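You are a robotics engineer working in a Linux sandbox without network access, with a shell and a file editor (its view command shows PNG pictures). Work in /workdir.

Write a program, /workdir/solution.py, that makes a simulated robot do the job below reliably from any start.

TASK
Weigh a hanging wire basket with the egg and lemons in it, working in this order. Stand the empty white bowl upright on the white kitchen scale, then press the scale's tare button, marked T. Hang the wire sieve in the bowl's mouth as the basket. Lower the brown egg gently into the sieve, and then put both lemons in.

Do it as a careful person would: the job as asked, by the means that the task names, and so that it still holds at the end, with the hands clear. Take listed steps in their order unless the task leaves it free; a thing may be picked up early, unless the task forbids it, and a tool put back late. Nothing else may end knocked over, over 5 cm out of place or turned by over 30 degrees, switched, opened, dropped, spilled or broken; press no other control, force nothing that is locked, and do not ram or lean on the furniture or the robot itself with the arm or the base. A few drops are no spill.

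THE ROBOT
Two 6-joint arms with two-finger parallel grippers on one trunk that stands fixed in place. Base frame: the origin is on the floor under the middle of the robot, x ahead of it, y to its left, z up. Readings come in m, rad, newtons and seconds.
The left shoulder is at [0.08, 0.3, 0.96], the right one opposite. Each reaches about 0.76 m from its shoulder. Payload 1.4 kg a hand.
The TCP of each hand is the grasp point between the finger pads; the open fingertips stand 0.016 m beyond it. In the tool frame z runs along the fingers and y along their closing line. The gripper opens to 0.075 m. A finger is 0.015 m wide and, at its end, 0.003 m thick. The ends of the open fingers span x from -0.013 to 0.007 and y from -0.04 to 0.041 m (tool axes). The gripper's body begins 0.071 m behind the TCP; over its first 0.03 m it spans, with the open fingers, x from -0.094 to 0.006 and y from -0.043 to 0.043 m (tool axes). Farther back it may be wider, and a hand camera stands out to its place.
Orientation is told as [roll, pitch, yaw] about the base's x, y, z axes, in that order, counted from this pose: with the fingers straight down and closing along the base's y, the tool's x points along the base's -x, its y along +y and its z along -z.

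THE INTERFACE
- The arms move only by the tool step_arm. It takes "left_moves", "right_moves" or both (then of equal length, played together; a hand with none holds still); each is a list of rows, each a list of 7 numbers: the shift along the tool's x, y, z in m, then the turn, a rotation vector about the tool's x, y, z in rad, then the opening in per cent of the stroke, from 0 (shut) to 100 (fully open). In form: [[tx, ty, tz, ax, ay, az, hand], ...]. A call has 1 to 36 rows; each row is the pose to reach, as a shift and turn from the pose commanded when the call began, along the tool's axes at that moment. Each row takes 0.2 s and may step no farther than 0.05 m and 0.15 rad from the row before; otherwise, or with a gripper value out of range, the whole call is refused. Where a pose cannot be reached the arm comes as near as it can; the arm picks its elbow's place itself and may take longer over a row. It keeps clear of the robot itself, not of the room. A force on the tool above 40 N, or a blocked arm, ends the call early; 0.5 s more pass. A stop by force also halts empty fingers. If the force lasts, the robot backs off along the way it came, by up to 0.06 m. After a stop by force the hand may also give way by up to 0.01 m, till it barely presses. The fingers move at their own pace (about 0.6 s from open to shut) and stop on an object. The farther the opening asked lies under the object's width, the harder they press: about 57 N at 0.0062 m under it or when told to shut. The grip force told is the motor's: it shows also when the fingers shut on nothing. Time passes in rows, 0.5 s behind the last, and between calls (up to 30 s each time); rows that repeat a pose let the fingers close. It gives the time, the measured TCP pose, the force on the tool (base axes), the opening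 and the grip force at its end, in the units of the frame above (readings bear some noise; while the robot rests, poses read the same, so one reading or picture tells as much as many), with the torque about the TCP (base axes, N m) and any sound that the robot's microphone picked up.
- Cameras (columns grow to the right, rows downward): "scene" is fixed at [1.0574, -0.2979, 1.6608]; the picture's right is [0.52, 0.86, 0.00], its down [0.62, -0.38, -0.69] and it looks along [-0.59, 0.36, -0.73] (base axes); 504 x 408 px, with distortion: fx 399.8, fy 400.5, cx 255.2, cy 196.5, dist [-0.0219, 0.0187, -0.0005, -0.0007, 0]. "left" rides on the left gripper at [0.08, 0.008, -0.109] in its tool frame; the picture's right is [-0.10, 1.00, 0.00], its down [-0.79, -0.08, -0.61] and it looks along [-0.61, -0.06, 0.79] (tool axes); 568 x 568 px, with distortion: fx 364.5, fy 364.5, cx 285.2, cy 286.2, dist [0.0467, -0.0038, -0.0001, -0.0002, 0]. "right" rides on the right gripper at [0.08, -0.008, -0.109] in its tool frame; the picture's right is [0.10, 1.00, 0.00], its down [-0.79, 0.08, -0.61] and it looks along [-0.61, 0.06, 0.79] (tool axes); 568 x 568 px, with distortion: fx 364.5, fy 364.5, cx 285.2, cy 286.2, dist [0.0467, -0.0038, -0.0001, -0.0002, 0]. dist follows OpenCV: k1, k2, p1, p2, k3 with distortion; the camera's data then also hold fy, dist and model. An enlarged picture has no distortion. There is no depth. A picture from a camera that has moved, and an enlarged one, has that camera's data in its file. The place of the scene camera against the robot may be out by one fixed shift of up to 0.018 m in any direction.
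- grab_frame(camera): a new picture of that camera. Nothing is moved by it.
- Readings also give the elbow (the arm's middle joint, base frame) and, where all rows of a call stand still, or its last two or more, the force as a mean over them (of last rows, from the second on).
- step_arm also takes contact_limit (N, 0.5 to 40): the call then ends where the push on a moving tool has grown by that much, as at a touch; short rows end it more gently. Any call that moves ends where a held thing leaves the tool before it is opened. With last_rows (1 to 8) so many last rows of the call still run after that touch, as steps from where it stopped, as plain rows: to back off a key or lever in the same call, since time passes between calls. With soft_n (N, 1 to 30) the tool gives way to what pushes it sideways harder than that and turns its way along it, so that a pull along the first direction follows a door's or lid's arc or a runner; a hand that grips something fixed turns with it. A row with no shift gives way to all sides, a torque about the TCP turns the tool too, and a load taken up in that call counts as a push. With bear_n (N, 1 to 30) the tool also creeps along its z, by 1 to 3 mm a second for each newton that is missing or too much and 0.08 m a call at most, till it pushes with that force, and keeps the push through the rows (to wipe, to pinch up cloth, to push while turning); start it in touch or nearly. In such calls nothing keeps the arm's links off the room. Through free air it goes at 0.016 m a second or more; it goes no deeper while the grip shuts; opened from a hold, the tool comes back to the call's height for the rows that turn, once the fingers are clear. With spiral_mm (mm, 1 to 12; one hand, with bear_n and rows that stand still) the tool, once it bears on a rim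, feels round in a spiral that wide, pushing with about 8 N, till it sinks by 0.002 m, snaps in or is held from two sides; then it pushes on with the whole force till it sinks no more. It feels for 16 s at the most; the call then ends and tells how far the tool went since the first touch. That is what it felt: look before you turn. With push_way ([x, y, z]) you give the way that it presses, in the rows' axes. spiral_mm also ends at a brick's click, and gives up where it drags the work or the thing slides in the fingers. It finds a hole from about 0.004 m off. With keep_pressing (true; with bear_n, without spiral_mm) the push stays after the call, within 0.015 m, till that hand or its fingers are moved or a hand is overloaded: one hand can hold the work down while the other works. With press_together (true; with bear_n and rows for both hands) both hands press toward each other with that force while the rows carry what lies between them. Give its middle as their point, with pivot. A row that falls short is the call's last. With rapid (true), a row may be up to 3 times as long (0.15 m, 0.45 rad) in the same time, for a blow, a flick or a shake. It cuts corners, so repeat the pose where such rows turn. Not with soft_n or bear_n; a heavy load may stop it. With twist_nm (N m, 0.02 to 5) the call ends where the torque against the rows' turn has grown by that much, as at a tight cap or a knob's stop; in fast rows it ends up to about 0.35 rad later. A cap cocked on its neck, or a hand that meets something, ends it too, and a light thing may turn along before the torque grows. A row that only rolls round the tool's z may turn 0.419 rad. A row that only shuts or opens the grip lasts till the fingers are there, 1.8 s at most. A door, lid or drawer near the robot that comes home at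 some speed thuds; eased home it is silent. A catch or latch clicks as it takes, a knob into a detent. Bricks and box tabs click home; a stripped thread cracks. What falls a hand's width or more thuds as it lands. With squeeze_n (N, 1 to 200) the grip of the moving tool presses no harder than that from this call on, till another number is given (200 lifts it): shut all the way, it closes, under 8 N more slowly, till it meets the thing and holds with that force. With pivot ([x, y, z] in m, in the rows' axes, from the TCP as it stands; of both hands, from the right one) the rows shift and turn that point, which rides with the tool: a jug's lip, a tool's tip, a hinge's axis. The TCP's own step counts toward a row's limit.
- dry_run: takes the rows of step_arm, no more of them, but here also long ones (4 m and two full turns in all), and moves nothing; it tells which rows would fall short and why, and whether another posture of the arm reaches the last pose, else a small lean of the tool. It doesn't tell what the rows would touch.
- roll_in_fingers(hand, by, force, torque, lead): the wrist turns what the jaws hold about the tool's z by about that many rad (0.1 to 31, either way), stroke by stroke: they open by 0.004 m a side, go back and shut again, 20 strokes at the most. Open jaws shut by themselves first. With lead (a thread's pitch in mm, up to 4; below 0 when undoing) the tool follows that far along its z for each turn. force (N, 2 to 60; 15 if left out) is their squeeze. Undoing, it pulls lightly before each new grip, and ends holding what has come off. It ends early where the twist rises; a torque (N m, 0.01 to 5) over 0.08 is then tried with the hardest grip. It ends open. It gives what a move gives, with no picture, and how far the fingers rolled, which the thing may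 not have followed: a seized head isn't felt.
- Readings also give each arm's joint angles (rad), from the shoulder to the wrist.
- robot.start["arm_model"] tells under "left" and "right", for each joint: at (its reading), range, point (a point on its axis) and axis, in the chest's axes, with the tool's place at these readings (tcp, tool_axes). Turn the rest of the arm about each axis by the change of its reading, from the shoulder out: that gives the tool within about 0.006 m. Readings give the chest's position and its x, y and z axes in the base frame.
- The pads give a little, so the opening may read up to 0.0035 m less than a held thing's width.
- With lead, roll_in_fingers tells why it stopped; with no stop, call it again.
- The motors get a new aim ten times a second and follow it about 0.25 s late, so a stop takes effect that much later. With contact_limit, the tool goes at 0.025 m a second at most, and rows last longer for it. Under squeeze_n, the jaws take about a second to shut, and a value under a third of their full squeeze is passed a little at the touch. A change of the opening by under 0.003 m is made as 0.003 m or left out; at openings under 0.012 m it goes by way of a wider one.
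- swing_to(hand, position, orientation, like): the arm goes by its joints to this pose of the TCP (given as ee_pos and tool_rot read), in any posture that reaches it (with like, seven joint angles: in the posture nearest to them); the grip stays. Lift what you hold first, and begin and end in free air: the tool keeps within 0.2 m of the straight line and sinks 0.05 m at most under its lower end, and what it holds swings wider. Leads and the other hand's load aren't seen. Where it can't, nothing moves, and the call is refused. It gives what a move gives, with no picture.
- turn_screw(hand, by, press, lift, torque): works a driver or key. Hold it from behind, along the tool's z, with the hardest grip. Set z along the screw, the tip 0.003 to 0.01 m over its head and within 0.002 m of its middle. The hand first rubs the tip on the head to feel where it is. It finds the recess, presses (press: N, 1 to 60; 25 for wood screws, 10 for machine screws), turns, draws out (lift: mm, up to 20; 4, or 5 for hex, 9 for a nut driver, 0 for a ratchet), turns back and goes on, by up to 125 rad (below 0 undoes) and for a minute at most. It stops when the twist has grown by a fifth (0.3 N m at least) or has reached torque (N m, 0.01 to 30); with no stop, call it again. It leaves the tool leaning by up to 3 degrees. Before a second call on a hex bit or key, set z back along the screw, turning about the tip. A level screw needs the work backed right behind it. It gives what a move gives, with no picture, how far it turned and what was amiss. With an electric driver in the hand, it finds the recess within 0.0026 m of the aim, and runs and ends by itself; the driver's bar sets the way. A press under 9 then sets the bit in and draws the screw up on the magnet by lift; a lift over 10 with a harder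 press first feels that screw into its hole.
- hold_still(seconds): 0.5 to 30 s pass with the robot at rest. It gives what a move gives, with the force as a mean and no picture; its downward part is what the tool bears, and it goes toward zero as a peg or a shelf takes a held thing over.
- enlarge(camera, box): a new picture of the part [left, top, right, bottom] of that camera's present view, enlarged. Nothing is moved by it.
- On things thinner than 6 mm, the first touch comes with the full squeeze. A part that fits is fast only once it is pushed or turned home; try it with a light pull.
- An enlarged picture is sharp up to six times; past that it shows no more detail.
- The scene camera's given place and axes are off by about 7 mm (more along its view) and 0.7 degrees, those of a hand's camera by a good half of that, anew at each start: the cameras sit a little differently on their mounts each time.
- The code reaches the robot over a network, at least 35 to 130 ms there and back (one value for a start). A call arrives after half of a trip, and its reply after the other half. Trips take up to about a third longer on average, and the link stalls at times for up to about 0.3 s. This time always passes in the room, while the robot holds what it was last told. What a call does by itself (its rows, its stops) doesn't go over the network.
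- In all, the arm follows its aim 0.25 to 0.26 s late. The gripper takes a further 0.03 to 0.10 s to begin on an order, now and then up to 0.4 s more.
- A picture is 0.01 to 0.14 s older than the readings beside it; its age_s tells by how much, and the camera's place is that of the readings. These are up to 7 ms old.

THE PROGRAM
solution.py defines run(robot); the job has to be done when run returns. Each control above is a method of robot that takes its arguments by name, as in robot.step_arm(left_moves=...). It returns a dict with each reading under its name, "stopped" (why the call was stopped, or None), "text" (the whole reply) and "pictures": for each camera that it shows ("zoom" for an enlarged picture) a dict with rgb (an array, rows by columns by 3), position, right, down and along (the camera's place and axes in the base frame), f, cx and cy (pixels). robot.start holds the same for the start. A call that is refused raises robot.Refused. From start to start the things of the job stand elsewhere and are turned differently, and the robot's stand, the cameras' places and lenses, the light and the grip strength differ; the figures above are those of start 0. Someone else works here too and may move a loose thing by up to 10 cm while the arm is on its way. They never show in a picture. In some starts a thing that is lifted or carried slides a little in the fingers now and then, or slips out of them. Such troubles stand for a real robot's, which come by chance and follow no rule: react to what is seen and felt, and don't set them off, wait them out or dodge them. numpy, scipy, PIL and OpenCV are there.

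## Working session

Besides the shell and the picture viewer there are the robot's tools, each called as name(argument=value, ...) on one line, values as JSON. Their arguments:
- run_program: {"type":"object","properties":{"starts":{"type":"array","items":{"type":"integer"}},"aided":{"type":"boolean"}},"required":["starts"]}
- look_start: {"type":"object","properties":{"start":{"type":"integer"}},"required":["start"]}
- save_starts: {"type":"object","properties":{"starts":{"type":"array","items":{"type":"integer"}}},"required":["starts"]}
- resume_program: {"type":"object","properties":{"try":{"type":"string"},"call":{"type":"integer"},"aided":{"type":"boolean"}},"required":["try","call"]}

Start 0 reads:
t: 0.0
left_ee_pos: [0.3066, 0.2998, 0.885]
left_tool_rot: [-0.009, -0.005, -0.002]
left_contact_force: [0.3, 0.7, 0.0]
left_wrist_torque: [-0.04, -0.05, 0.02]
left_grip_width: 0.075
left_finger_force: 0.0
left_joint angles: [-0.005, 0.138, 0.0, 2.065, 0.934, 1.562, -0.005]
left_elbow: [0.1161, 0.2999, 1.2209]
right_ee_pos: [0.3065, -0.3025, 0.8845]
right_tool_rot: [-0.007, -0.003, 0.0]
right_contact_force: [0.0, 0.5, -0.2]
right_wrist_torque: [0.0, 0.0, -0.05]
right_grip_width: 0.075
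right_finger_force: 0.0
right_joint angles: [-0.005, 0.14, 0.0, 2.065, 0.934, 1.578, -0.003]
right_elbow: [0.117, -0.2999, 1.2207]
chest position: [0.0001, 0.0001, 0.9599]
chest axes: [[1.0, 0.0, 0.0], [0.0, 1.0, 0.0], [0.0, 0.0, 1.0]]
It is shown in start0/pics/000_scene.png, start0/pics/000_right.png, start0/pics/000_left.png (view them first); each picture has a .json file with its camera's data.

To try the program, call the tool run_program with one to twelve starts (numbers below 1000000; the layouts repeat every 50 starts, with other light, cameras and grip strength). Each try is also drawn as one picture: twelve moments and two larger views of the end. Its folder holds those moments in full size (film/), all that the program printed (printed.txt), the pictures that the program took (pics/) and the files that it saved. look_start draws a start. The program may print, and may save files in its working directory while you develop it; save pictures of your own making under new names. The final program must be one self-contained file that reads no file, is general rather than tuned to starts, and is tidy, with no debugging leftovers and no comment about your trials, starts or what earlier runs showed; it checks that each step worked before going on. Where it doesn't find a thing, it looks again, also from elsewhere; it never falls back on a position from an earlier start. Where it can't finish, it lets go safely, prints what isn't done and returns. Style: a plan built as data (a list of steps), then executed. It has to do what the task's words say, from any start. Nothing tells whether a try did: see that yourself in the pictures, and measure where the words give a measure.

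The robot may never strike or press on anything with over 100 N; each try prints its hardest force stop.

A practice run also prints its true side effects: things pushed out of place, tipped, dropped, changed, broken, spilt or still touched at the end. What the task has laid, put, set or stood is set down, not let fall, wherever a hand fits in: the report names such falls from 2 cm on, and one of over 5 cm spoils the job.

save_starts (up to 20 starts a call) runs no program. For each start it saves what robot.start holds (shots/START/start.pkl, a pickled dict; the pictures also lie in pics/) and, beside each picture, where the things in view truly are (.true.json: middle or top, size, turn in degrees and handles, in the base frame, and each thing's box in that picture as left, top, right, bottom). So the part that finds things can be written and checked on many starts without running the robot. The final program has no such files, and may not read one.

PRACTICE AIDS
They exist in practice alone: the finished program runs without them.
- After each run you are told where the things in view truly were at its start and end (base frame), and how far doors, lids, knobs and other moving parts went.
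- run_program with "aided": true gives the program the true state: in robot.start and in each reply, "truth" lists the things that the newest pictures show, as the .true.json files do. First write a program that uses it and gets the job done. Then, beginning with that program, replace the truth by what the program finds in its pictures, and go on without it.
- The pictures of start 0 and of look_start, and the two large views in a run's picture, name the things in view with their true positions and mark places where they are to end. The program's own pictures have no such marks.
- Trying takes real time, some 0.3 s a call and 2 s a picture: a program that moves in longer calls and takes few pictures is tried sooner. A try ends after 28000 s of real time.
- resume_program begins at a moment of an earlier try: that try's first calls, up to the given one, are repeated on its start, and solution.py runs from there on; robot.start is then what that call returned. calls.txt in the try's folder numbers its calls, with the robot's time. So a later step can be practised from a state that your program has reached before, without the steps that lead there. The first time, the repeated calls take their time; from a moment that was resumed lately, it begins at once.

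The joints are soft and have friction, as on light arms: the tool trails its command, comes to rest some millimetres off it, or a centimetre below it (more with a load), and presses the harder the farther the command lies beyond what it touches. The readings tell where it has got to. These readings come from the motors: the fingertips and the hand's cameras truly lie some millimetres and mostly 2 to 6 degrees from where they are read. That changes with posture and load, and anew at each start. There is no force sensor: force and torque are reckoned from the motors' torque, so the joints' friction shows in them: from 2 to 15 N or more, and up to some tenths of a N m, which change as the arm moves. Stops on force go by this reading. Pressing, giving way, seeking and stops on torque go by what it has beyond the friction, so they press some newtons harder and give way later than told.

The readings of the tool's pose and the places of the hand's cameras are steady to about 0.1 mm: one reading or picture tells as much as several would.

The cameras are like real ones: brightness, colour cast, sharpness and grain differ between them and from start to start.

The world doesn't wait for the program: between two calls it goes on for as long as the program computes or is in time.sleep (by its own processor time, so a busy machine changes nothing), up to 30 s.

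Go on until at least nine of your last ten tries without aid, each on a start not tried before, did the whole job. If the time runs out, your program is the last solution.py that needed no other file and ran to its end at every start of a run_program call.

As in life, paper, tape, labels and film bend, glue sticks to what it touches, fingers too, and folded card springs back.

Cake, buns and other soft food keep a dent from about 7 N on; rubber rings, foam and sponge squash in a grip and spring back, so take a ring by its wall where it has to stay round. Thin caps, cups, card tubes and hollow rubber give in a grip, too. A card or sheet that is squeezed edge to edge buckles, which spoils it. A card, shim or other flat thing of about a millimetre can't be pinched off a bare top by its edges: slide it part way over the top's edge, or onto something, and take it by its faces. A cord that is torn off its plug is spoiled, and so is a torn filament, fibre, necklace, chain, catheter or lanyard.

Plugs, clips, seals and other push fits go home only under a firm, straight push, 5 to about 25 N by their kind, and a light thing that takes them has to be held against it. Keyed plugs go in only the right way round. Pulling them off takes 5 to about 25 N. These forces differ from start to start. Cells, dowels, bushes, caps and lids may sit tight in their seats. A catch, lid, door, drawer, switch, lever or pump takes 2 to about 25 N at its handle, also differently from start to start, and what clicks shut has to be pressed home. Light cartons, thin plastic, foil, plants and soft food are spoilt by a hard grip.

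```bash
cd /workdir; ls -laR . | head -50; cat start0/pics/*.json; nproc; free -g; python3 -V; pip list 2>/dev/null
```

```text
.:
total 16
drwxr-xr-x  4 agent agent 4096 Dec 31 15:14 .
drwxr-xr-x 22 root  root  4096 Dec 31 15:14 ..
drwxr-xr-x  2 agent agent 4096 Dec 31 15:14 pics
drwxr-xr-x  3 agent agent 4096 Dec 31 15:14 start0

./pics:
total 8
drwxr-xr-x 2 agent agent 4096 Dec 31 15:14 .
drwxr-xr-x 4 agent agent 4096 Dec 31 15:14 ..

./start0:
total 12
drwxr-xr-x 3 agent agent 4096 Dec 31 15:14 .
drwxr-xr-x 4 agent agent 4096 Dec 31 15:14 ..
drwxr-xr-x 2 agent agent 4096 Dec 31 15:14 pics

./start0/pics:
total 1152
drwxr-xr-x 2 agent agent   4096 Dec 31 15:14 .
drwxr-xr-x 3 agent agent   4096 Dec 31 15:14 ..
-rw-r--r-- 1 agent agent    276 Jan  1  1970 000_left.json
-rw-r--r-- 1 agent agent 384480 Jan  1  1970 000_left.png
-rw-r--r-- 1 agent agent    279 Jan  1  1970 000_right.json
-rw-r--r-- 1 agent agent 440524 Jan  1  1970 000_right.png
-rw-r--r-- 1 agent agent    276 Jan  1  1970 000_scene.json
-rw-r--r-- 1 agent agent 328159 Jan  1  1970 000_scene.png
{"position": [0.226, 0.3089, 0.9948], "right": [0.098, 0.9951, -0.0076], "down": [0.784, -0.0724, 0.6166], "along": [0.613, -0.0664, -0.7873], "f": 364.5, "cx": 285.2, "cy": 286.2, "fy": 364.5, "dist": [0.0467, -0.0038, -0.0001, -0.0002, 0], "model": "radial", "age_s": 0.045}{"position": [0.2257, -0.3096, 0.9935], "right": [-0.0973, 0.9952, -0.0066], "down": [0.7849, 0.0808, 0.6143], "along": [0.6119, 0.0547, -0.789], "f": 364.5, "cx": 285.2, "cy": 286.2, "fy": 364.5, "dist": [0.0467, -0.0038, -0.0001, -0.0002, 0], "model": "radial", "age_s": 0.023}{"position": [1.0574, -0.2979, 1.6608], "right": [0.518, 0.8554, 0.0], "down": [0.6224, -0.3769, -0.686], "along": [-0.5867, 0.3553, -0.7276], "f": 399.8, "cx": 255.2,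 "cy": 196.5, "fy": 400.5, "dist": [-0.0219, 0.0187, -0.0005, -0.0007, 0], "model": "radial", "age_s": 0.019}2
               total        used        free      shared  buff/cache   available
Mem:               3           0           3           0           0           3
Swap:              0           0           0
Python 3.13.15
```

View /workdir/start0/pics/000_scene.png

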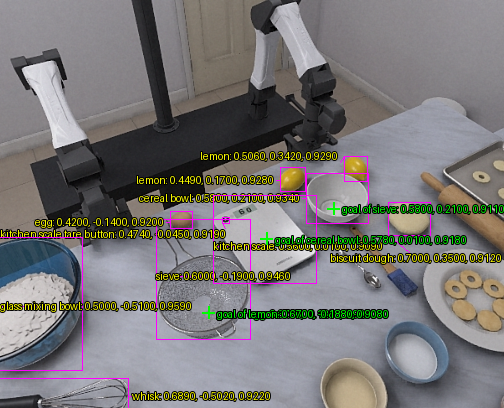

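View /workdir/start0/pics/000_right.png

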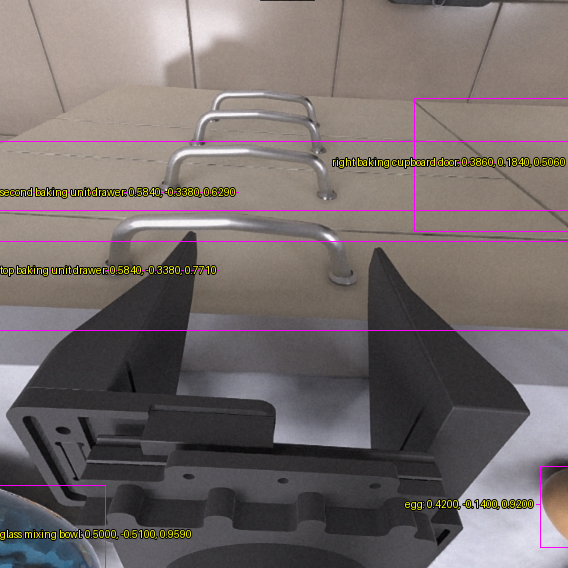

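View /workdir/start0/pics/000_left.png

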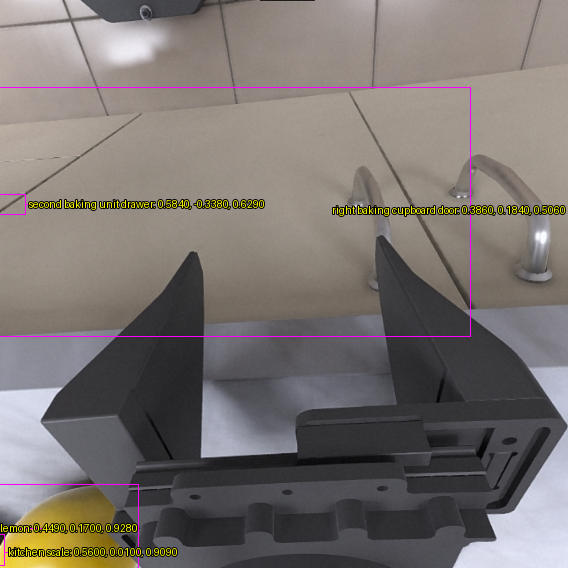

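save_starts(starts=[0,1,2,3,4,5,6,7,8,9,10,11,12,13,14,15,16,17,18,19])

```text
shots/0: start.pkl, pics/000_scene.true.json, pics/000_right.true.json, pics/000_left.true.json
shots/1: start.pkl, pics/000_scene.true.json, pics/000_right.true.json, pics/000_left.true.json
shots/2: start.pkl, pics/000_scene.true.json, pics/000_right.true.json, pics/000_left.true.json
shots/3: start.pkl, pics/000_scene.true.json, pics/000_right.true.json, pics/000_left.true.json
shots/4: start.pkl, pics/000_scene.true.json, pics/000_right.true.json, pics/000_left.true.json
shots/5: start.pkl, pics/000_scene.true.json, pics/000_right.true.json, pics/000_left.true.json
shots/6: start.pkl, pics/000_scene.true.json, pics/000_right.true.json, pics/000_left.true.json
shots/7: start.pkl, pics/000_scene.true.json, pics/000_right.true.json, pics/000_left.true.json
shots/8: start.pkl, pics/000_scene.true.json, pics/000_right.true.json, pics/000_left.true.json
shots/9: start.pkl, pics/000_scene.true.json, pics/000_right.true.json, pics/000_left.true.json
shots/10: start.pkl, pics/000_scene.true.json, pics/000_right.true.json, pics/000_left.true.json
shots/11: start.pkl, pics/000_scene.true.json, pics/000_right.true.json, pics/000_left.true.json
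shots/12: start.pkl, pics/000_scene.true.json, pics/000_right.true.json, pics/000_left.true.json
shots/13: start.pkl, pics/000_scene.true.json, pics/000_right.true.json, pics/000_left.true.json
shots/14: start.pkl, pics/000_scene.true.json, pics/000_right.true.json, pics/000_left.true.json
shots/15: start.pkl, pics/000_scene.true.json, pics/000_right.true.json, pics/000_left.true.json
shots/16: start.pkl, pics/000_scene.true.json, pics/000_right.true.json, pics/000_left.true.json
shots/17: start.pkl, pics/000_scene.true.json, pics/000_right.true.json, pics/000_left.true.json
shots/18: start.pkl, pics/000_scene.true.json, pics/000_right.true.json, pics/000_left.true.json
shots/19: start.pkl, pics/000_scene.true.json, pics/000_right.true.json, pics/000_left.true.json
```

```bash
cd /workdir; ls shots/0 shots/0/pics; cat shots/0/pics/000_scene.true.json; echo; python3 -c "
import pickle
d=pickle.load(open('shots/0/start.pkl','rb'))
for k,v in d.items():
    if k=='pictures':
        for c,p in v.items():
            print(c,{a:(b if a!='rgb' else b.shape) for a,b in p.items()})
    else: print(k,repr(v))
"; python3 -c "
import cv2,scipy,numpy,PIL;print(cv2.__version__,scipy.__version__,numpy.__version__,PIL.__version__)"; python3 -c "help('modules')" | head -100; which gcc g++ cc
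```

```text
shots/0:
pics
start.pkl

shots/0/pics:
000_left.json
000_left.png
000_left.true.json
000_right.json
000_right.png
000_right.true.json
000_scene.json
000_scene.png
000_scene.true.json
{"time_s": 0.0, "things": [{"name": "cereal bowl", "centre": [0.58, 0.21, 0.934], "size": [0.15, 0.148, 0.068], "yaw": -180.0, "tilt": 0, "foot_top_z": [0.9, 0.968], "box": [306, 173, 368, 223]}, {"name": "kitchen scale pan", "top": [0.578, 0.01, 0.918], "size": [0.146, 0.14], "yaw": -90.0}, {"name": "kitchen scale tare button", "centre": [0.474, -0.045, 0.919], "handles": [[0.474, -0.045, 0.921]], "moves": "slides", "axis": [0.0, 0.0, -1.0], "now": -0.0, "shut_open": [0.0, 0.002], "box": [222, 217, 229, 223]}, {"name": "sieve", "centre": [0.6, -0.19, 0.946], "size": [0.347, 0.17, 0.093], "yaw": -180.0, "tilt": 0, "foot_top_z": [0.9, 0.993], "handles": [[0.492, -0.19, 0.961]], "box": [156, 219, 250, 339]}, {"name": "egg", "centre": [0.42, -0.14, 0.92], "size": [0.042, 0.042, 0.055], "yaw": -22.0, "tilt": 90, "foot_top_z": [0.892, 0.948], "box": [170, 211, 192, 228]}, {"name": "lemon", "centre": [0.449, 0.17, 0.928], "corners": [[0.477, 0.176, 0.926], [0.438, 0.207, 0.928], [0.42, 0.169, 0.93], [0.463, 0.126, 0.929]], "top_z": 0.957, "box": [280, 167, 305, 191]}, {"name": "lemon", "centre": [0.506, 0.342, 0.929], "corners": [[0.55, 0.333, 0.926], [0.506, 0.37, 0.931], [0.466, 0.35, 0.931], [0.505, 0.312, 0.932]], "top_z": 0.957, "box": [344, 156, 367, 181]}, {"name": "glass mixing bowl", "centre": [0.5, -0.51, 0.959], "size": [0.261, 0.261, 0.118], "yaw": -90.0, "tilt": 0, "foot_top_z": [0.9, 1.018], "box": [-9, 237, 82, 370]}, {"name": "top baking unit drawer", "centre": [0.584, -0.338, 0.771], "handles": [[0.337, -0.338, 0.789]], "moves": "slides", "axis": [-1.0, 0.0, 0.0], "now":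 0.0, "shut_open": [0.0, 0.475]}, {"name": "second baking unit drawer", "centre": [0.584, -0.338, 0.629], "handles": [[0.337, -0.338, 0.647]], "moves": "slides", "axis": [-1.0, 0.0, 0.0], "now": 0.0, "shut_open": [0.0, 0.475]}, {"name": "kitchen scale", "centre": [0.56, 0.01, 0.909], "size": [0.17, 0.22, 0.018], "yaw": -90.0, "tilt": 0, "foot_top_z": [0.9, 0.918], "box": [213, 195, 316, 283]}, {"name": "biscuit dough", "centre": [0.7, 0.35, 0.912], "corners": [[0.742, 0.375, 0.912], [0.686, 0.397, 0.912], [0.655, 0.327, 0.911], [0.722, 0.303, 0.911]], "top_z": 0.926, "box": [388, 202, 430, 235]}, {"name": "right baking cupboard door", "centre": [0.386, 0.184, 0.506], "handles": [[0.337, 0.356, 0.738]], "moves": "turns", "axis": [0.0, 0.0, 1.0], "pivot": [0.377, -0.034, 0.505], "now": 0.0, "shut_open": [0.0, 108.0]}, {"name": "whisk", "centre": [0.689, -0.502, 0.922], "size": [0.273, 0.065, 0.061], "yaw": 62.0, "tilt": 5, "foot_top_z": [0.881, 0.963], "box": [-9, 378, 128, 410]}]}
stopped None
text 't: 0.0\nleft_ee_pos: [0.3066, 0.2998, 0.885]\nleft_tool_rot: [-0.009, -0.005, -0.002]\nleft_contact_force: [0.3, 0.7, 0.0]\nleft_wrist_torque: [-0.04, -0.05, 0.02]\nleft_grip_width: 0.075\nleft_finger_force: 0.0\nleft_joint angles: [-0.005, 0.138, 0.0, 2.065, 0.934, 1.562, -0.005]\nleft_elbow: [0.1161, 0.2999, 1.2209]\nright_ee_pos: [0.3065, -0.3025, 0.8845]\nright_tool_rot: [-0.007, -0.003, 0.0]\nright_contact_force: [0.0, 0.5, -0.2]\nright_wrist_torque: [0.0, 0.0, -0.05]\nright_grip_width: 0.075\nright_finger_force: 0.0\nright_joint angles: [-0.005, 0.14, 0.0, 2.065, 0.934, 1.578, -0.003]\nright_elbow: [0.117, -0.2999, 1.2207]\nchest position: [0.0001, 0.0001, 0.9599]\nchest axes: [[1.0, 0.0, 0.0], [0.0, 1.0, 0.0], [0.0, 0.0, 1.0]]'
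t 0.0
left_ee_pos [0.3066, 0.2998, 0.885]
left_tool_rot [-0.009, -0.005, -0.002]
left_contact_force [0.3, 0.7, 0.0]
left_wrist_torque [-0.04, -0.05, 0.02]
left_grip_width 0.075
left_finger_force 0.0
left_joint angles [-0.005, 0.138, 0.0, 2.065, 0.934, 1.562, -0.005]
left_elbow [0.1161, 0.2999, 1.2209]
right_ee_pos [0.3065, -0.3025, 0.8845]
right_tool_rot [-0.007, -0.003, 0.0]
right_contact_force [0.0, 0.5, -0.2]
right_wrist_torque [0.0, 0.0, -0.05]
right_grip_width 0.075
right_finger_force 0.0
right_joint angles [-0.005, 0.14, 0.0, 2.065, 0.934, 1.578, -0.003]
right_elbow [0.117, -0.2999, 1.2207]
chest position [0.0001, 0.0001, 0.9599]
chest axes [[1.0, 0.0, 0.0], [0.0, 1.0, 0.0], [0.0, 0.0, 1.0]]
scene {'position': array([ 1.0574, -0.2979,  1.6608]), 'right': array([0.518 , 0.8554, 0.    ]), 'down': array([ 0.6224, -0.3769, -0.686 ]), 'along': array([-0.5867,  0.3553, -0.7276]), 'f': 399.8, 'cx': 255.2, 'cy': 196.5, 'fy': 400.5, 'dist': array([-0.0219,  0.0187, -0.0005, -0.0007,  0.    ]), 'model': 'radial', 'age_s': 0.019, 'rgb': (408, 504, 3)}
right {'position': array([ 0.2257, -0.3096,  0.9935]), 'right': array([-0.0973,  0.9952, -0.0066]), 'down': array([0.7849, 0.0808, 0.6143]), 'along': array([ 0.6119,  0.0547, -0.789 ]), 'f': 364.5, 'cx': 285.2, 'cy': 286.2, 'fy': 364.5, 'dist': array([ 0.0467, -0.0038, -0.0001, -0.0002,  0.    ]), 'model': 'radial', 'age_s': 0.023, 'rgb': (568, 568, 3)}
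left {'position': array([0.226 , 0.3089, 0.9948]), 'right': array([ 0.098 ,  0.9951, -0.0076]), 'down': array([ 0.784 , -0.0724,  0.6166]), 'along': array([ 0.613 , -0.0664, -0.7873]), 'f': 364.5, 'cx': 285.2, 'cy': 286.2, 'fy': 364.5, 'dist': array([ 0.0467, -0.0038, -0.0001, -0.0002,  0.    ]), 'model': 'radial', 'age_s': 0.045, 'rgb': (568, 568, 3)}
arm_model {'left': {'at': [-0.00436, 0.13771, 0.0, 2.06438, 0.93427, 1.5619, -0.00541], 'range': [[-2.58309, 3.01942], [-1.53589, 2.05949], [0.0, 0.0], [0.03491, 3.05433], [-1.53589, 1.53589], [0.03491, 3.10669], [-2.05949, 2.05949]], 'point': [[0.06, 0.3, -0.0409], [0.08, 0.3001, 0.0], [0.08, 0.3001, 0.0], [0.1162, 0.3002, 0.2615], [0.3494, 0.3013, 0.1654], [0.3893, 0.3015, 0.0916], [0.35, 0.301, 0.0561]], 'axis': [[0.0, 0.0, -1.0], [-0.0044, 1.0, 0.0], [0.0, 0.0, 0.0], [-0.0044, 1.0, 0.0], [-0.0044, 1.0, 0.0], [1.0, 0.0044, 0.0053], [-0.0053, 0.0089, 0.9999]], 'slides': [False, False, False, False, False, False, False], 'tcp': [0.3067, 0.2998, -0.0752], 'tool_axes': [[-1.0, 0.0009, -0.0053], [0.0009, 1.0, -0.0089], [0.0053, -0.0089, -0.9999]]}, 'right': {'at': [-0.00489, 0.13893, 0.0, 2.0649, 0.9341, 1.57778, -0.00419], 'range': [[-2.58309, 3.01942], [-1.53589, 2.05949], [0.0, 0.0], [0.03491, 3.05433], [-1.53589, 1.53589], [0.03491, 3.10669], [-2.05949, 2.05949]], 'point': [[0.06, -0.3, -0.0409], [0.08, -0.3001, 0.0], [0.08, -0.3001, 0.0], [0.1165, -0.3003, 0.2615], [0.3496, -0.3014, 0.1649], [0.3893, -0.3016, 0.091], [0.35, -0.3017, 0.0556]], 'axis': [[0.0, 0.0, 1.0], [0.005, 1.0, 0.0], [0.0, 0.0, 0.0], [0.005, 1.0, 0.0], [0.005, 1.0, 0.0], [-1.0, 0.005, -0.0037], [0.0037, -0.007, -1.0]], 'slides': [False, False, False, False, False, False, False], 'tcp': [0.3064, -0.3026, -0.0756], 'tool_axes': [[-1.0, 0.0008, -0.0037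], [0.0009, 1.0, -0.007], [0.0037, -0.007, -1.0]]}}
4.12.0 1.16.1 2.3.5 12.3.0

Please wait a moment while I gather a list of all available modules...

OpenGL              _stat               fcntl               readline
PIL                 _statistics         filecmp             reprlib
__future__          _string             fileinput           resource
__hello__           _strptime           fnmatch             rlcompleter
__phello__          _struct             fractions           robot_link
_abc                _suggestions        fsspec              runpy
_aix_support        _symtable           ftplib              sched
_android_support    _sysconfig          functools           scipy
_apple_support      _sysconfigdata__linux_x86_64-linux-gnu gc                  secrets
_ast                _testbuffer         genericpath         select
_asyncio            _testcapi           getopt              selectors
_bisect             _testclinic         getpass             shelve
_blake2             _testclinic_limited gettext             shlex
_bz2                _testexternalinspection glfw                shutil
_codecs             _testimportmultiple glob                signal
_codecs_cn          _testinternalcapi   graphlib            site
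_codecs_hk          _testlimitedcapi    grp                 smtplib
_codecs_iso2022     _testmultiphase     gzip                socket
_codecs_jp          _testsinglephase    hashlib             socketserver
_codecs_kr          _thread             heapq               sqlite3
_codecs_tw          _threading_local    hmac                sre_compile
_collections        _tokenize           html                sre_constants
_collections_abc    _tracemalloc        http                sre_parse
_colorize           _typing             idlelib             ssl
_compat_pickle      _uuid               imaplib             stat
_compression        _warnings           importlib           statistics
_contextvars        _weakref            importlib_resources string
_csv                _weakrefset         inspect             stringprep
_ctypes             _xxtestfuzz         io                  struct
_ctypes_test        _zoneinfo           ipaddress           subprocess
_curses             abc                 itertools           symtable
_curses_panel       absl                json                sys
_datetime           antigravity         keyword             sysconfig
_dbm                argparse            linecache           syslog
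_decimal            array               locale              tabnanny
_elementtree        ast                 logging             tarfile
_functools          asyncio             lzma                tempfile
_gdbm               atexit              mailbox             termios
_hashlib            base64              marshal             test
_heapq              bdb                 math                textwrap
_imp                binascii            mimetypes           this
_interpchannels     bisect              mmap                threading
_interpqueues       builtins            modulefinder        time
_interpreters       bz2                 mujoco              timeit
_io                 cProfile            multiprocessing     tkinter
_ios_support        calendar            netrc               token
_json               cmath               ntpath              tokenize
_locale             cmd                 nturl2path          tomllib
_lsprof             code                numbers             trace
_lzma               codecs              numpy               traceback
_markupbase         codeop              opcode              tracemalloc
_md5                collections         operator            tty
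_multibytecodec     colorsys            optparse            turtle
_multiprocessing    compileall          os                  turtledemo
_opcode             concurrent          pathlib             types
_opcode_metadata    configparser        pdb                 typing
_operator           contextlib          pickle              typing_extensions
_osx_support        contextvars         pickletools         unicodedata
_pickle             copy                pkgutil             unittest
_posixshmem         copyreg             platform            urllib
_posixsubprocess    csv                 plistlib            uuid
_py_abc             ctypes              poplib              venv
_pydatetime         curses              posix               warnings
_pydecimal          cv2                 posixpath           wave
_pyio               dataclasses         pprint              weakref
_pylong             datetime            profile             webbrowser
_pyrepl             dbm                 pstats              wsgiref
_queue              decimal             pty                 xml
_random             difflib             pwd                 xmlrpc
_sha1               dis                 py_compile          xxlimited
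_sha2               doctest             pyclbr              xxlimited_35
_sha3               email               pydoc               xxsubtype
_signal             encodings           pydoc_data          zipapp
_sitebuiltins       ensurepip           pyexpat             zipfile
_socket             enum                queue               zipimport
_sqlite3            errno               quopri              zipp
_sre                etils               random              zlib
_ssl                faulthandler        re                  zoneinfo

Enter any module name to get more help.  Or, type "modules spam" to search
for modules whose name or summary contain the string "spam".
which: no gcc in (/usr/local/sbin:/usr/local/bin:/usr/sbin:/usr/bin:/sbin:/bin)
which: no g++ in (/usr/local/sbin:/usr/local/bin:/usr/sbin:/usr/bin:/sbin:/bin)
which: no cc in (/usr/local/sbin:/usr/local/bin:/usr/sbin:/usr/bin:/sbin:/bin)
```

```bash
cd /workdir; mkdir -p dev view; cat > dev/mont.py <<'E'
import sys,cv2,numpy as np
def mont(files,out,cols=3,scale=1.0,labels=None):
    ims=[cv2.imread(f) if isinstance(f,str) else f for f in files]
    ims=[cv2.resize(i,None,fx=scale,fy=scale,interpolation=cv2.INTER_CUBIC if scale>1 else cv2.INTER_AREA) for i in ims]
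    h=max(i.shape[0] for i in ims);w=max(i.shape[1] for i in ims)
    rows=(len(ims)+cols-1)//cols
    M=np.zeros((rows*h,cols*w,3),np.uint8)
    for k,i in enumerate(ims):
        i=i.copy()
        t=labels[k] if labels else (files[k][-34:] if isinstance(files[k],str) else str(k))
        cv2.putText(i,t,(4,14),0,0.45,(0,255,255),1)
        M[k//cols*h:k//cols*h+i.shape[0],k%cols*w:k%cols*w+i.shape[1]]=i
    cv2.imwrite(out,M)
if __name__=='__main__':
    mont(sys.argv[4:],sys.argv[1],int(sys.argv[2]),float(sys.argv[3]))
E
python3 dev/mont.py view/a.png 3 1 shots/{0,1,2,3,4,5,6,7,8}/pics/000_scene.png
python3 dev/mont.py view/b.png 3 1 shots/{9,10,11,12,13,14,15,16,17}/pics/000_scene.png
python3 - <<'E'
import json,pickle
for s in range(20):
    T=json.load(open(f'shots/{s}/pics/000_scene.true.json'))['things']
    d=pickle.load(open(f'shots/{s}/start.pkl','rb'))
    print('---',s,d['pictures']['scene']['position'],d['pictures']['scene']['f'],d['pictures']['scene']['rgb'].shape,d['chest position'],d['left_ee_pos'])
    for t in T:
        if t['name'] in('cereal bowl','sieve','egg','lemon','kitchen scale','kitchen scale tare button'):
            print('  ',t['name'],t.get('centre'),t.get('size'),t.get('yaw'),t.get('tilt'),t.get('handles'),t.get('foot_top_z'))
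    print('   others',[t['name'] for t in T if t['name'] not in('cereal bowl','sieve','egg','lemon','kitchen scale','kitchen scale tare button','kitchen scale pan')])
E
```

```text
--- 0 [ 1.0574 -0.2979  1.6608] 399.8 (408, 504, 3) [0.0001, 0.0001, 0.9599] [0.3066, 0.2998, 0.885]
   cereal bowl [0.58, 0.21, 0.934] [0.15, 0.148, 0.068] -180.0 0 None [0.9, 0.968]
   kitchen scale tare button [0.474, -0.045, 0.919] None None None [[0.474, -0.045, 0.921]] None
   sieve [0.6, -0.19, 0.946] [0.347, 0.17, 0.093] -180.0 0 [[0.492, -0.19, 0.961]] [0.9, 0.993]
   egg [0.42, -0.14, 0.92] [0.042, 0.042, 0.055] -22.0 90 None [0.892, 0.948]
   lemon [0.449, 0.17, 0.928] None None None None None
   lemon [0.506, 0.342, 0.929] None None None None None
   kitchen scale [0.56, 0.01, 0.909] [0.17, 0.22, 0.018] -90.0 0 None [0.9, 0.918]
   others ['glass mixing bowl', 'top baking unit drawer', 'second baking unit drawer', 'biscuit dough', 'right baking cupboard door', 'whisk']
--- 1 [ 0.0992 -0.6395  1.7042] 362.8 (408, 504, 3) [-0.0001, -0.0, 0.9601] [0.3057, 0.3007, 1.0324]
   cereal bowl [0.53, 0.21, 0.934] [0.15, 0.148, 0.068] -180.0 0 None [0.9, 0.968]
   kitchen scale tare button [0.424, -0.045, 0.919] None None None [[0.424, -0.045, 0.921]] None
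   sieve [0.55, -0.19, 0.946] [0.347, 0.17, 0.093] -180.0 0 [[0.442, -0.19, 0.961]] [0.9, 0.993]
   egg [0.37, -0.14, 0.92] [0.042, 0.042, 0.055] -22.0 90 None [0.892, 0.948]
   lemon [0.35, 0.176, 0.928] None None None None None
   lemon [0.39, 0.258, 0.929] None None None None None
   kitchen scale [0.51, 0.01, 0.909] [0.17, 0.22, 0.018] -90.0 0 None [0.9, 0.918]
   others ['glass mixing bowl', 'biscuit dough', 'whisk', 'top baking unit drawer', 'pastry brush']
--- 2 [1.0453 0.2073 1.7584] 477.1 (408, 504, 3) [0.0001, -0.0001, 0.96] [0.2916, 0.3773, 0.8851]
   cereal bowl [0.58, 0.16, 0.934] [0.15, 0.148, 0.068] -180.0 0 None [0.9, 0.968]
   kitchen scale tare button [0.474, -0.095, 0.919] None None None [[0.474, -0.095, 0.921]] None
   sieve [0.6, -0.24, 0.946] [0.347, 0.17, 0.093] -180.0 0 [[0.492, -0.24, 0.961]] [0.9, 0.993]
   egg [0.42, -0.19, 0.92] [0.042, 0.042, 0.055] -22.0 90 None [0.892, 0.948]
   lemon [0.446, 0.118, 0.928] None None None None None
   lemon [0.405, 0.223, 0.929] None None None None None
   kitchen scale [0.56, -0.04, 0.909] [0.17, 0.22, 0.018] -90.0 0 None [0.9, 0.918]
   others ['top baking unit drawer', 'glass mixing bowl', 'second baking unit drawer', 'biscuit dough', 'left baking cupboard door']
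--- 3 [0.981  0.5517 1.564 ] 448.3 (408, 504, 3) [-0.0001, 0.0001, 0.9598] [0.3069, 0.3002, 0.8851]
   cereal bowl [0.63, 0.21, 0.934] [0.15, 0.148, 0.068] -180.0 0 None [0.9, 0.968]
   kitchen scale tare button [0.524, -0.045, 0.919] None None None [[0.524, -0.045, 0.921]] None
   sieve [0.65, -0.19, 0.946] [0.347, 0.17, 0.093] -180.0 0 [[0.542, -0.19, 0.961]] [0.9, 0.993]
   egg [0.47, -0.14, 0.92] [0.042, 0.042, 0.055] -22.0 90 None [0.892, 0.948]
   lemon [0.437, 0.035, 0.928] None None None None None
   lemon [0.505, 0.245, 0.929] None None None None None
   kitchen scale [0.61, 0.01, 0.909] [0.17, 0.22, 0.018] -90.0 0 None [0.9, 0.918]
   others ['glass mixing bowl', 'top baking unit drawer', 'right baking cupboard door', 'second baking unit drawer', 'biscuit dough']
--- 4 [0.3554 0.7057 1.5624] 495.3 (408, 504, 3) [-0.0001, 0.0, 0.9598] [0.3029, 0.3012, 0.8924]
   cereal bowl [0.63, 0.11, 0.934] [0.15, 0.148, 0.068] -180.0 0 None [0.9, 0.968]
   kitchen scale tare button [0.524, -0.145, 0.919] None None None [[0.524, -0.145, 0.921]] None
   sieve [0.65, -0.29, 0.946] [0.347, 0.17, 0.093] -180.0 0 [[0.542, -0.29, 0.961]] [0.9, 0.993]
   egg [0.47, -0.24, 0.92] [0.042, 0.042, 0.055] -22.0 90 None [0.892, 0.948]
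   lemon [0.438, 0.083, 0.928] None None None None None
   lemon [0.446, 0.259, 0.929] None None None None None
   kitchen scale [0.61, -0.09, 0.909] [0.17, 0.22, 0.018] -90.0 0 None [0.9, 0.918]
   others ['top baking unit drawer', 'glass mixing bowl', 'second baking unit drawer', 'biscuit dough']
--- 5 [0.9071 0.3814 1.7886] 465.6 (408, 504, 3) [-0.0002, 0.0, 0.96] [0.3053, 0.2997, 0.8851]
   cereal bowl [0.599, 0.146, 0.934] [0.15, 0.148, 0.068] -2.0 0 None [0.9, 0.968]
   kitchen scale tare button [0.524, -0.095, 0.919] None None None [[0.524, -0.095, 0.921]] None
   sieve [0.65, -0.24, 0.946] [0.347, 0.17, 0.093] -180.0 0 [[0.542, -0.24, 0.961]] [0.9, 0.993]
   egg [0.47, -0.19, 0.92] [0.042, 0.042, 0.055] -22.0 90 None [0.892, 0.948]
   lemon [0.451, 0.136, 0.928] None None None None None
   lemon [0.446, 0.297, 0.929] None None None None None
   kitchen scale [0.61, -0.04, 0.909] [0.17, 0.22, 0.018] -90.0 0 None [0.9, 0.918]
   others ['top baking unit drawer', 'glass mixing bowl', 'second baking unit drawer', 'right baking cupboard door']
--- 6 [ 0.521  -0.702   1.6068] 458.3 (408, 504, 3) [-0.0001, 0.0001, 0.96] [0.3156, 0.3025, 0.8915]
   cereal bowl [0.532, 0.146, 0.934] [0.15, 0.148, 0.068] -79.0 0 None [0.9, 0.968]
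   kitchen scale tare button [0.474, -0.095, 0.919] None None None [[0.474, -0.095, 0.921]] None
   sieve [0.6, -0.24, 0.946] [0.347, 0.17, 0.093] -180.0 0 [[0.492, -0.24, 0.961]] [0.9, 0.993]
   egg [0.42, -0.19, 0.92] [0.042, 0.042, 0.055] -22.0 90 None [0.892, 0.948]
   lemon [0.391, 0.211, 0.928] None None None None None
   lemon [0.439, 0.297, 0.929] None None None None None
   kitchen scale [0.56, -0.04, 0.909] [0.17, 0.22, 0.018] -90.0 0 None [0.9, 0.918]
   others ['top baking unit drawer', 'biscuit dough', 'second baking unit drawer', 'right baking cupboard door']
--- 7 [0.8009 0.4935 1.7248] 437.0 (408, 504, 3) [-0.0001, 0.0001, 0.9601] [0.3026, 0.3001, 0.8867]
   cereal bowl [0.63, 0.21, 0.934] [0.15, 0.148, 0.068] -180.0 0 None [0.9, 0.968]
   kitchen scale tare button [0.524, -0.045, 0.919] None None None [[0.524, -0.045, 0.921]] None
   sieve [0.65, -0.19, 0.946] [0.347, 0.17, 0.093] -180.0 0 [[0.542, -0.19, 0.961]] [0.9, 0.993]
   egg [0.47, -0.14, 0.92] [0.042, 0.042, 0.055] -22.0 90 None [0.892, 0.948]
   lemon [0.428, 0.087, 0.928] None None None None None
   lemon [0.474, 0.236, 0.929] None None None None None
   kitchen scale [0.61, 0.01, 0.909] [0.17, 0.22, 0.018] -90.0 0 None [0.9, 0.918]
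   others ['glass mixing bowl', 'top baking unit drawer', 'second baking unit drawer', 'right baking cupboard door']
--- 8 [0.7657 0.4462 1.7964] 546.7 (408, 504, 3) [-0.0, -0.0, 0.9599] [0.3055, 0.2979, 0.8846]
   cereal bowl [0.58, 0.16, 0.934] [0.15, 0.148, 0.068] -180.0 0 None [0.9, 0.968]
   kitchen scale tare button [0.474, -0.095, 0.919] None None None [[0.474, -0.095, 0.921]] None
   sieve [0.6, -0.24, 0.946] [0.347, 0.17, 0.093] -180.0 0 [[0.492, -0.24, 0.961]] [0.9, 0.993]
   egg [0.42, -0.19, 0.92] [0.042, 0.042, 0.055] -22.0 90 None [0.892, 0.948]
   lemon [0.432, 0.104, 0.928] None None None None None
   lemon [0.445, 0.299, 0.929] None None None None None
   kitchen scale [0.56, -0.04, 0.909] [0.17, 0.22, 0.018] -90.0 0 None [0.9, 0.918]
   others ['top baking unit drawer', 'glass mixing bowl', 'second baking unit drawer', 'biscuit dough', 'right baking cupboard door']
--- 9 [0.6582 0.4983 1.8173] 428.4 (408, 504, 3) [0.0001, 0.0, 0.9599] [0.3055, 0.3023, 0.885]
   cereal bowl [0.63, 0.11, 0.934] [0.15, 0.148, 0.068] -180.0 0 None [0.9, 0.968]
   kitchen scale tare button [0.524, -0.145, 0.919] None None None [[0.524, -0.145, 0.921]] None
   sieve [0.65, -0.29, 0.946] [0.347, 0.17, 0.093] -180.0 0 [[0.542, -0.29, 0.961]] [0.9, 0.993]
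   egg [0.47, -0.24, 0.92] [0.042, 0.042, 0.055] -22.0 90 None [0.892, 0.948]
   lemon [0.442, -0.061, 0.928] None None None None None
   lemon [0.467, 0.293, 0.929] None None None None None
   kitchen scale [0.61, -0.09, 0.909] [0.17, 0.22, 0.018] -90.0 0 None [0.9, 0.918]
   others ['top baking unit drawer', 'glass mixing bowl', 'second baking unit drawer', 'biscuit dough']
--- 10 [ 0.7668 -0.7881  1.5414] 484.1 (408, 504, 3) [0.0, 0.0, 0.96] [0.306, 0.3027, 1.033]
   cereal bowl [0.53, 0.16, 0.934] [0.15, 0.148, 0.068] -180.0 0 None [0.9, 0.968]
   kitchen scale tare button [0.424, -0.095, 0.919] None None None [[0.424, -0.095, 0.921]] None
   sieve [0.55, -0.24, 0.946] [0.347, 0.17, 0.093] -180.0 0 [[0.442, -0.24, 0.961]] [0.9, 0.993]
   egg [0.37, -0.19, 0.92] [0.042, 0.042, 0.055] -22.0 90 None [0.892, 0.948]
   lemon [0.346, 0.21, 0.928] None None None None None
   lemon [0.432, 0.319, 0.929] None None None None None
   kitchen scale [0.51, -0.04, 0.909] [0.17, 0.22, 0.018] -90.0 0 None [0.9, 0.918]
   others ['glass mixing bowl', 'biscuit dough', 'top baking unit drawer']
--- 11 [ 0.9566 -0.4935  1.6701] 400.1 (408, 504, 3) [0.0003, -0.0001, 0.9602] [0.3068, 0.3016, 1.0333]
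   cereal bowl [0.53, 0.16, 0.934] [0.15, 0.148, 0.068] -180.0 0 None [0.9, 0.968]
   kitchen scale tare button [0.424, -0.095, 0.919] None None None [[0.424, -0.095, 0.921]] None
   sieve [0.55, -0.24, 0.946] [0.347, 0.17, 0.093] -180.0 0 [[0.442, -0.24, 0.961]] [0.9, 0.993]
   egg [0.37, -0.19, 0.92] [0.042, 0.042, 0.055] -22.0 90 None [0.892, 0.948]
   lemon [0.39, 0.111, 0.928] None None None None None
   lemon [0.339, 0.224, 0.929] None None None None None
   kitchen scale [0.51, -0.04, 0.909] [0.17, 0.22, 0.018] -90.0 0 None [0.9, 0.918]
   others ['glass mixing bowl', 'biscuit dough', 'top baking unit drawer', 'whisk']
--- 12 [ 1.0646 -0.123   1.747 ] 398.7 (408, 504, 3) [-0.0, 0.0001, 0.96] [0.3042, 0.3001, 0.8883]
   cereal bowl [0.63, 0.21, 0.934] [0.15, 0.148, 0.068] -180.0 0 None [0.9, 0.968]
   kitchen scale tare button [0.524, -0.045, 0.919] None None None [[0.524, -0.045, 0.921]] None
   sieve [0.65, -0.19, 0.946] [0.347, 0.17, 0.093] -180.0 0 [[0.542, -0.19, 0.961]] [0.9, 0.993]
   egg [0.47, -0.14, 0.92] [0.042, 0.042, 0.055] -22.0 90 None [0.892, 0.948]
   lemon [0.433, 0.117, 0.928] None None None None None
   lemon [0.476, 0.27, 0.929] None None None None None
   kitchen scale [0.61, 0.01, 0.909] [0.17, 0.22, 0.018] -90.0 0 None [0.9, 0.918]
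   others ['glass mixing bowl', 'top baking unit drawer', 'second baking unit drawer', 'right baking cupboard door', 'biscuit dough']
--- 13 [ 0.9193 -0.5996  1.6909] 397.0 (408, 504, 3) [-0.0002, -0.0, 0.96] [0.3057, 0.2976, 1.0332]
   cereal bowl [0.53, 0.11, 0.934] [0.15, 0.148, 0.068] -180.0 0 None [0.9, 0.968]
   kitchen scale tare button [0.424, -0.145, 0.919] None None None [[0.424, -0.145, 0.921]] None
   sieve [0.55, -0.29, 0.946] [0.347, 0.17, 0.093] -180.0 0 [[0.442, -0.29, 0.961]] [0.9, 0.993]
   egg [0.37, -0.24, 0.92] [0.042, 0.042, 0.055] -22.0 90 None [0.892, 0.948]
   lemon [0.39, 0.166, 0.928] None None None None None
   lemon [0.389, 0.287, 0.929] None None None None None
   others ['glass mixing bowl', 'biscuit dough', 'top baking unit drawer', 'unbaked ring biscuit', 'whisk']
--- 14 [0.8807 0.4833 1.6746] 435.4 (408, 504, 3) [0.0, 0.0001, 0.96] [0.3059, 0.3, 0.8844]
   cereal bowl [0.58, 0.16, 0.934] [0.15, 0.148, 0.068] -180.0 0 None [0.9, 0.968]
   kitchen scale tare button [0.474, -0.095, 0.919] None None None [[0.474, -0.095, 0.921]] None
   sieve [0.6, -0.24, 0.946] [0.347, 0.17, 0.093] -180.0 0 [[0.492, -0.24, 0.961]] [0.9, 0.993]
   egg [0.42, -0.19, 0.92] [0.042, 0.042, 0.055] -22.0 90 None [0.892, 0.948]
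   lemon [0.438, 0.102, 0.928] None None None None None
   lemon [0.523, 0.277, 0.929] None None None None None
   kitchen scale [0.56, -0.04, 0.909] [0.17, 0.22, 0.018] -90.0 0 None [0.9, 0.918]
   others ['top baking unit drawer', 'glass mixing bowl', 'second baking unit drawer', 'biscuit dough', 'right baking cupboard door']
--- 15 [0.5031 0.5496 1.7342] 460.9 (408, 504, 3) [0.0001, 0.0001, 0.96] [0.3048, 0.2999, 0.89]
   cereal bowl [0.58, 0.11, 0.934] [0.15, 0.148, 0.068] -180.0 0 None [0.9, 0.968]
   kitchen scale tare button [0.474, -0.145, 0.919] None None None [[0.474, -0.145, 0.921]] None
   sieve [0.6, -0.29, 0.946] [0.347, 0.17, 0.093] -180.0 0 [[0.492, -0.29, 0.961]] [0.9, 0.993]
   egg [0.42, -0.24, 0.92] [0.042, 0.042, 0.055] -22.0 90 None [0.892, 0.948]
   lemon [0.429, 0.147, 0.928] None None None None None
   lemon [0.481, 0.25, 0.929] None None None None None
   kitchen scale [0.56, -0.09, 0.909] [0.17, 0.22, 0.018] -90.0 0 None [0.9, 0.918]
   others ['top baking unit drawer', 'glass mixing bowl', 'biscuit dough', 'second baking unit drawer', 'right baking cupboard door']
--- 16 [0.9669 0.5213 1.6186] 490.5 (408, 504, 3) [0.0, -0.0001, 0.9601] [0.307, 0.3004, 0.885]
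   cereal bowl [0.602, 0.235, 0.934] [0.15, 0.148, 0.068] 90.0 0 None [0.9, 0.968]
   kitchen scale tare button [0.524, -0.045, 0.919] None None None [[0.524, -0.045, 0.921]] None
   sieve [0.65, -0.19, 0.946] [0.347, 0.17, 0.093] -180.0 0 [[0.542, -0.19, 0.961]] [0.9, 0.993]
   egg [0.47, -0.14, 0.92] [0.042, 0.042, 0.055] -22.0 90 None [0.892, 0.948]
   lemon [0.425, 0.058, 0.928] None None None None None
   lemon [0.463, 0.296, 0.929] None None None None None
   kitchen scale [0.61, 0.01, 0.909] [0.17, 0.22, 0.018] -90.0 0 None [0.9, 0.918]
   others ['glass mixing bowl', 'top baking unit drawer', 'second baking unit drawer', 'right baking cupboard door']
--- 17 [ 0.6421 -0.4847  1.7922] 373.6 (408, 504, 3) [0.0, 0.0001, 0.9598] [0.3059, 0.3015, 0.8852]
   cereal bowl [0.596, 0.184, 0.934] [0.15, 0.148, 0.068] -91.0 0 None [0.9, 0.968]
   kitchen scale tare button [0.524, -0.045, 0.919] None None None [[0.524, -0.045, 0.921]] None
   sieve [0.65, -0.19, 0.946] [0.347, 0.17, 0.093] -180.0 0 [[0.542, -0.19, 0.961]] [0.9, 0.993]
   egg [0.47, -0.14, 0.92] [0.042, 0.042, 0.055] -22.0 90 None [0.892, 0.948]
   lemon [0.436, 0.138, 0.928] None None None None None
   lemon [0.485, 0.391, 0.929] None None None None None
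   kitchen scale [0.61, 0.01, 0.909] [0.17, 0.22, 0.018] -90.0 0 None [0.9, 0.918]
   others ['glass mixing bowl', 'top baking unit drawer', 'second baking unit drawer', 'right baking cupboard door', 'biscuit dough']
--- 18 [0.5809 0.7421 1.5036] 517.2 (408, 504, 3) [-0.0, -0.0, 0.9599] [0.3085, 0.2999, 0.8848]
   cereal bowl [0.63, 0.21, 0.934] [0.15, 0.148, 0.068] -180.0 0 None [0.9, 0.968]
   kitchen scale tare button [0.524, -0.045, 0.919] None None None [[0.524, -0.045, 0.921]] None
   sieve [0.65, -0.19, 0.946] [0.347, 0.17, 0.093] -180.0 0 [[0.542, -0.19, 0.961]] [0.9, 0.993]
   egg [0.47, -0.14, 0.92] [0.042, 0.042, 0.055] -22.0 90 None [0.892, 0.948]
   lemon [0.443, 0.056, 0.928] None None None None None
   lemon [0.491, 0.223, 0.929] None None None None None
   kitchen scale [0.61, 0.01, 0.909] [0.17, 0.22, 0.018] -90.0 0 None [0.9, 0.918]
   others ['glass mixing bowl', 'top baking unit drawer', 'right baking cupboard door', 'second baking unit drawer', 'biscuit dough']
--- 19 [0.6647 0.609  1.7424] 546.7 (408, 504, 3) [0.0001, -0.0001, 0.96] [0.2934, 0.3785, 0.8847]
   cereal bowl [0.551, 0.147, 0.934] [0.15, 0.148, 0.068] 87.0 0 None [0.9, 0.968]
   kitchen scale tare button [0.474, -0.095, 0.919] None None None [[0.474, -0.095, 0.921]] None
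   sieve [0.6, -0.24, 0.946] [0.347, 0.17, 0.093] -180.0 0 [[0.492, -0.24, 0.961]] [0.9, 0.993]
   egg [0.42, -0.19, 0.92] [0.042, 0.042, 0.055] -22.0 90 None [0.892, 0.948]
   lemon [0.396, 0.106, 0.928] None None None None None
   lemon [0.415, 0.287, 0.929] None None None None None
   kitchen scale [0.56, -0.04, 0.909] [0.17, 0.22, 0.018] -90.0 0 None [0.9, 0.918]
   others ['top baking unit drawer', 'glass mixing bowl', 'second baking unit drawer', 'biscuit dough', 'left baking cupboard door']
```

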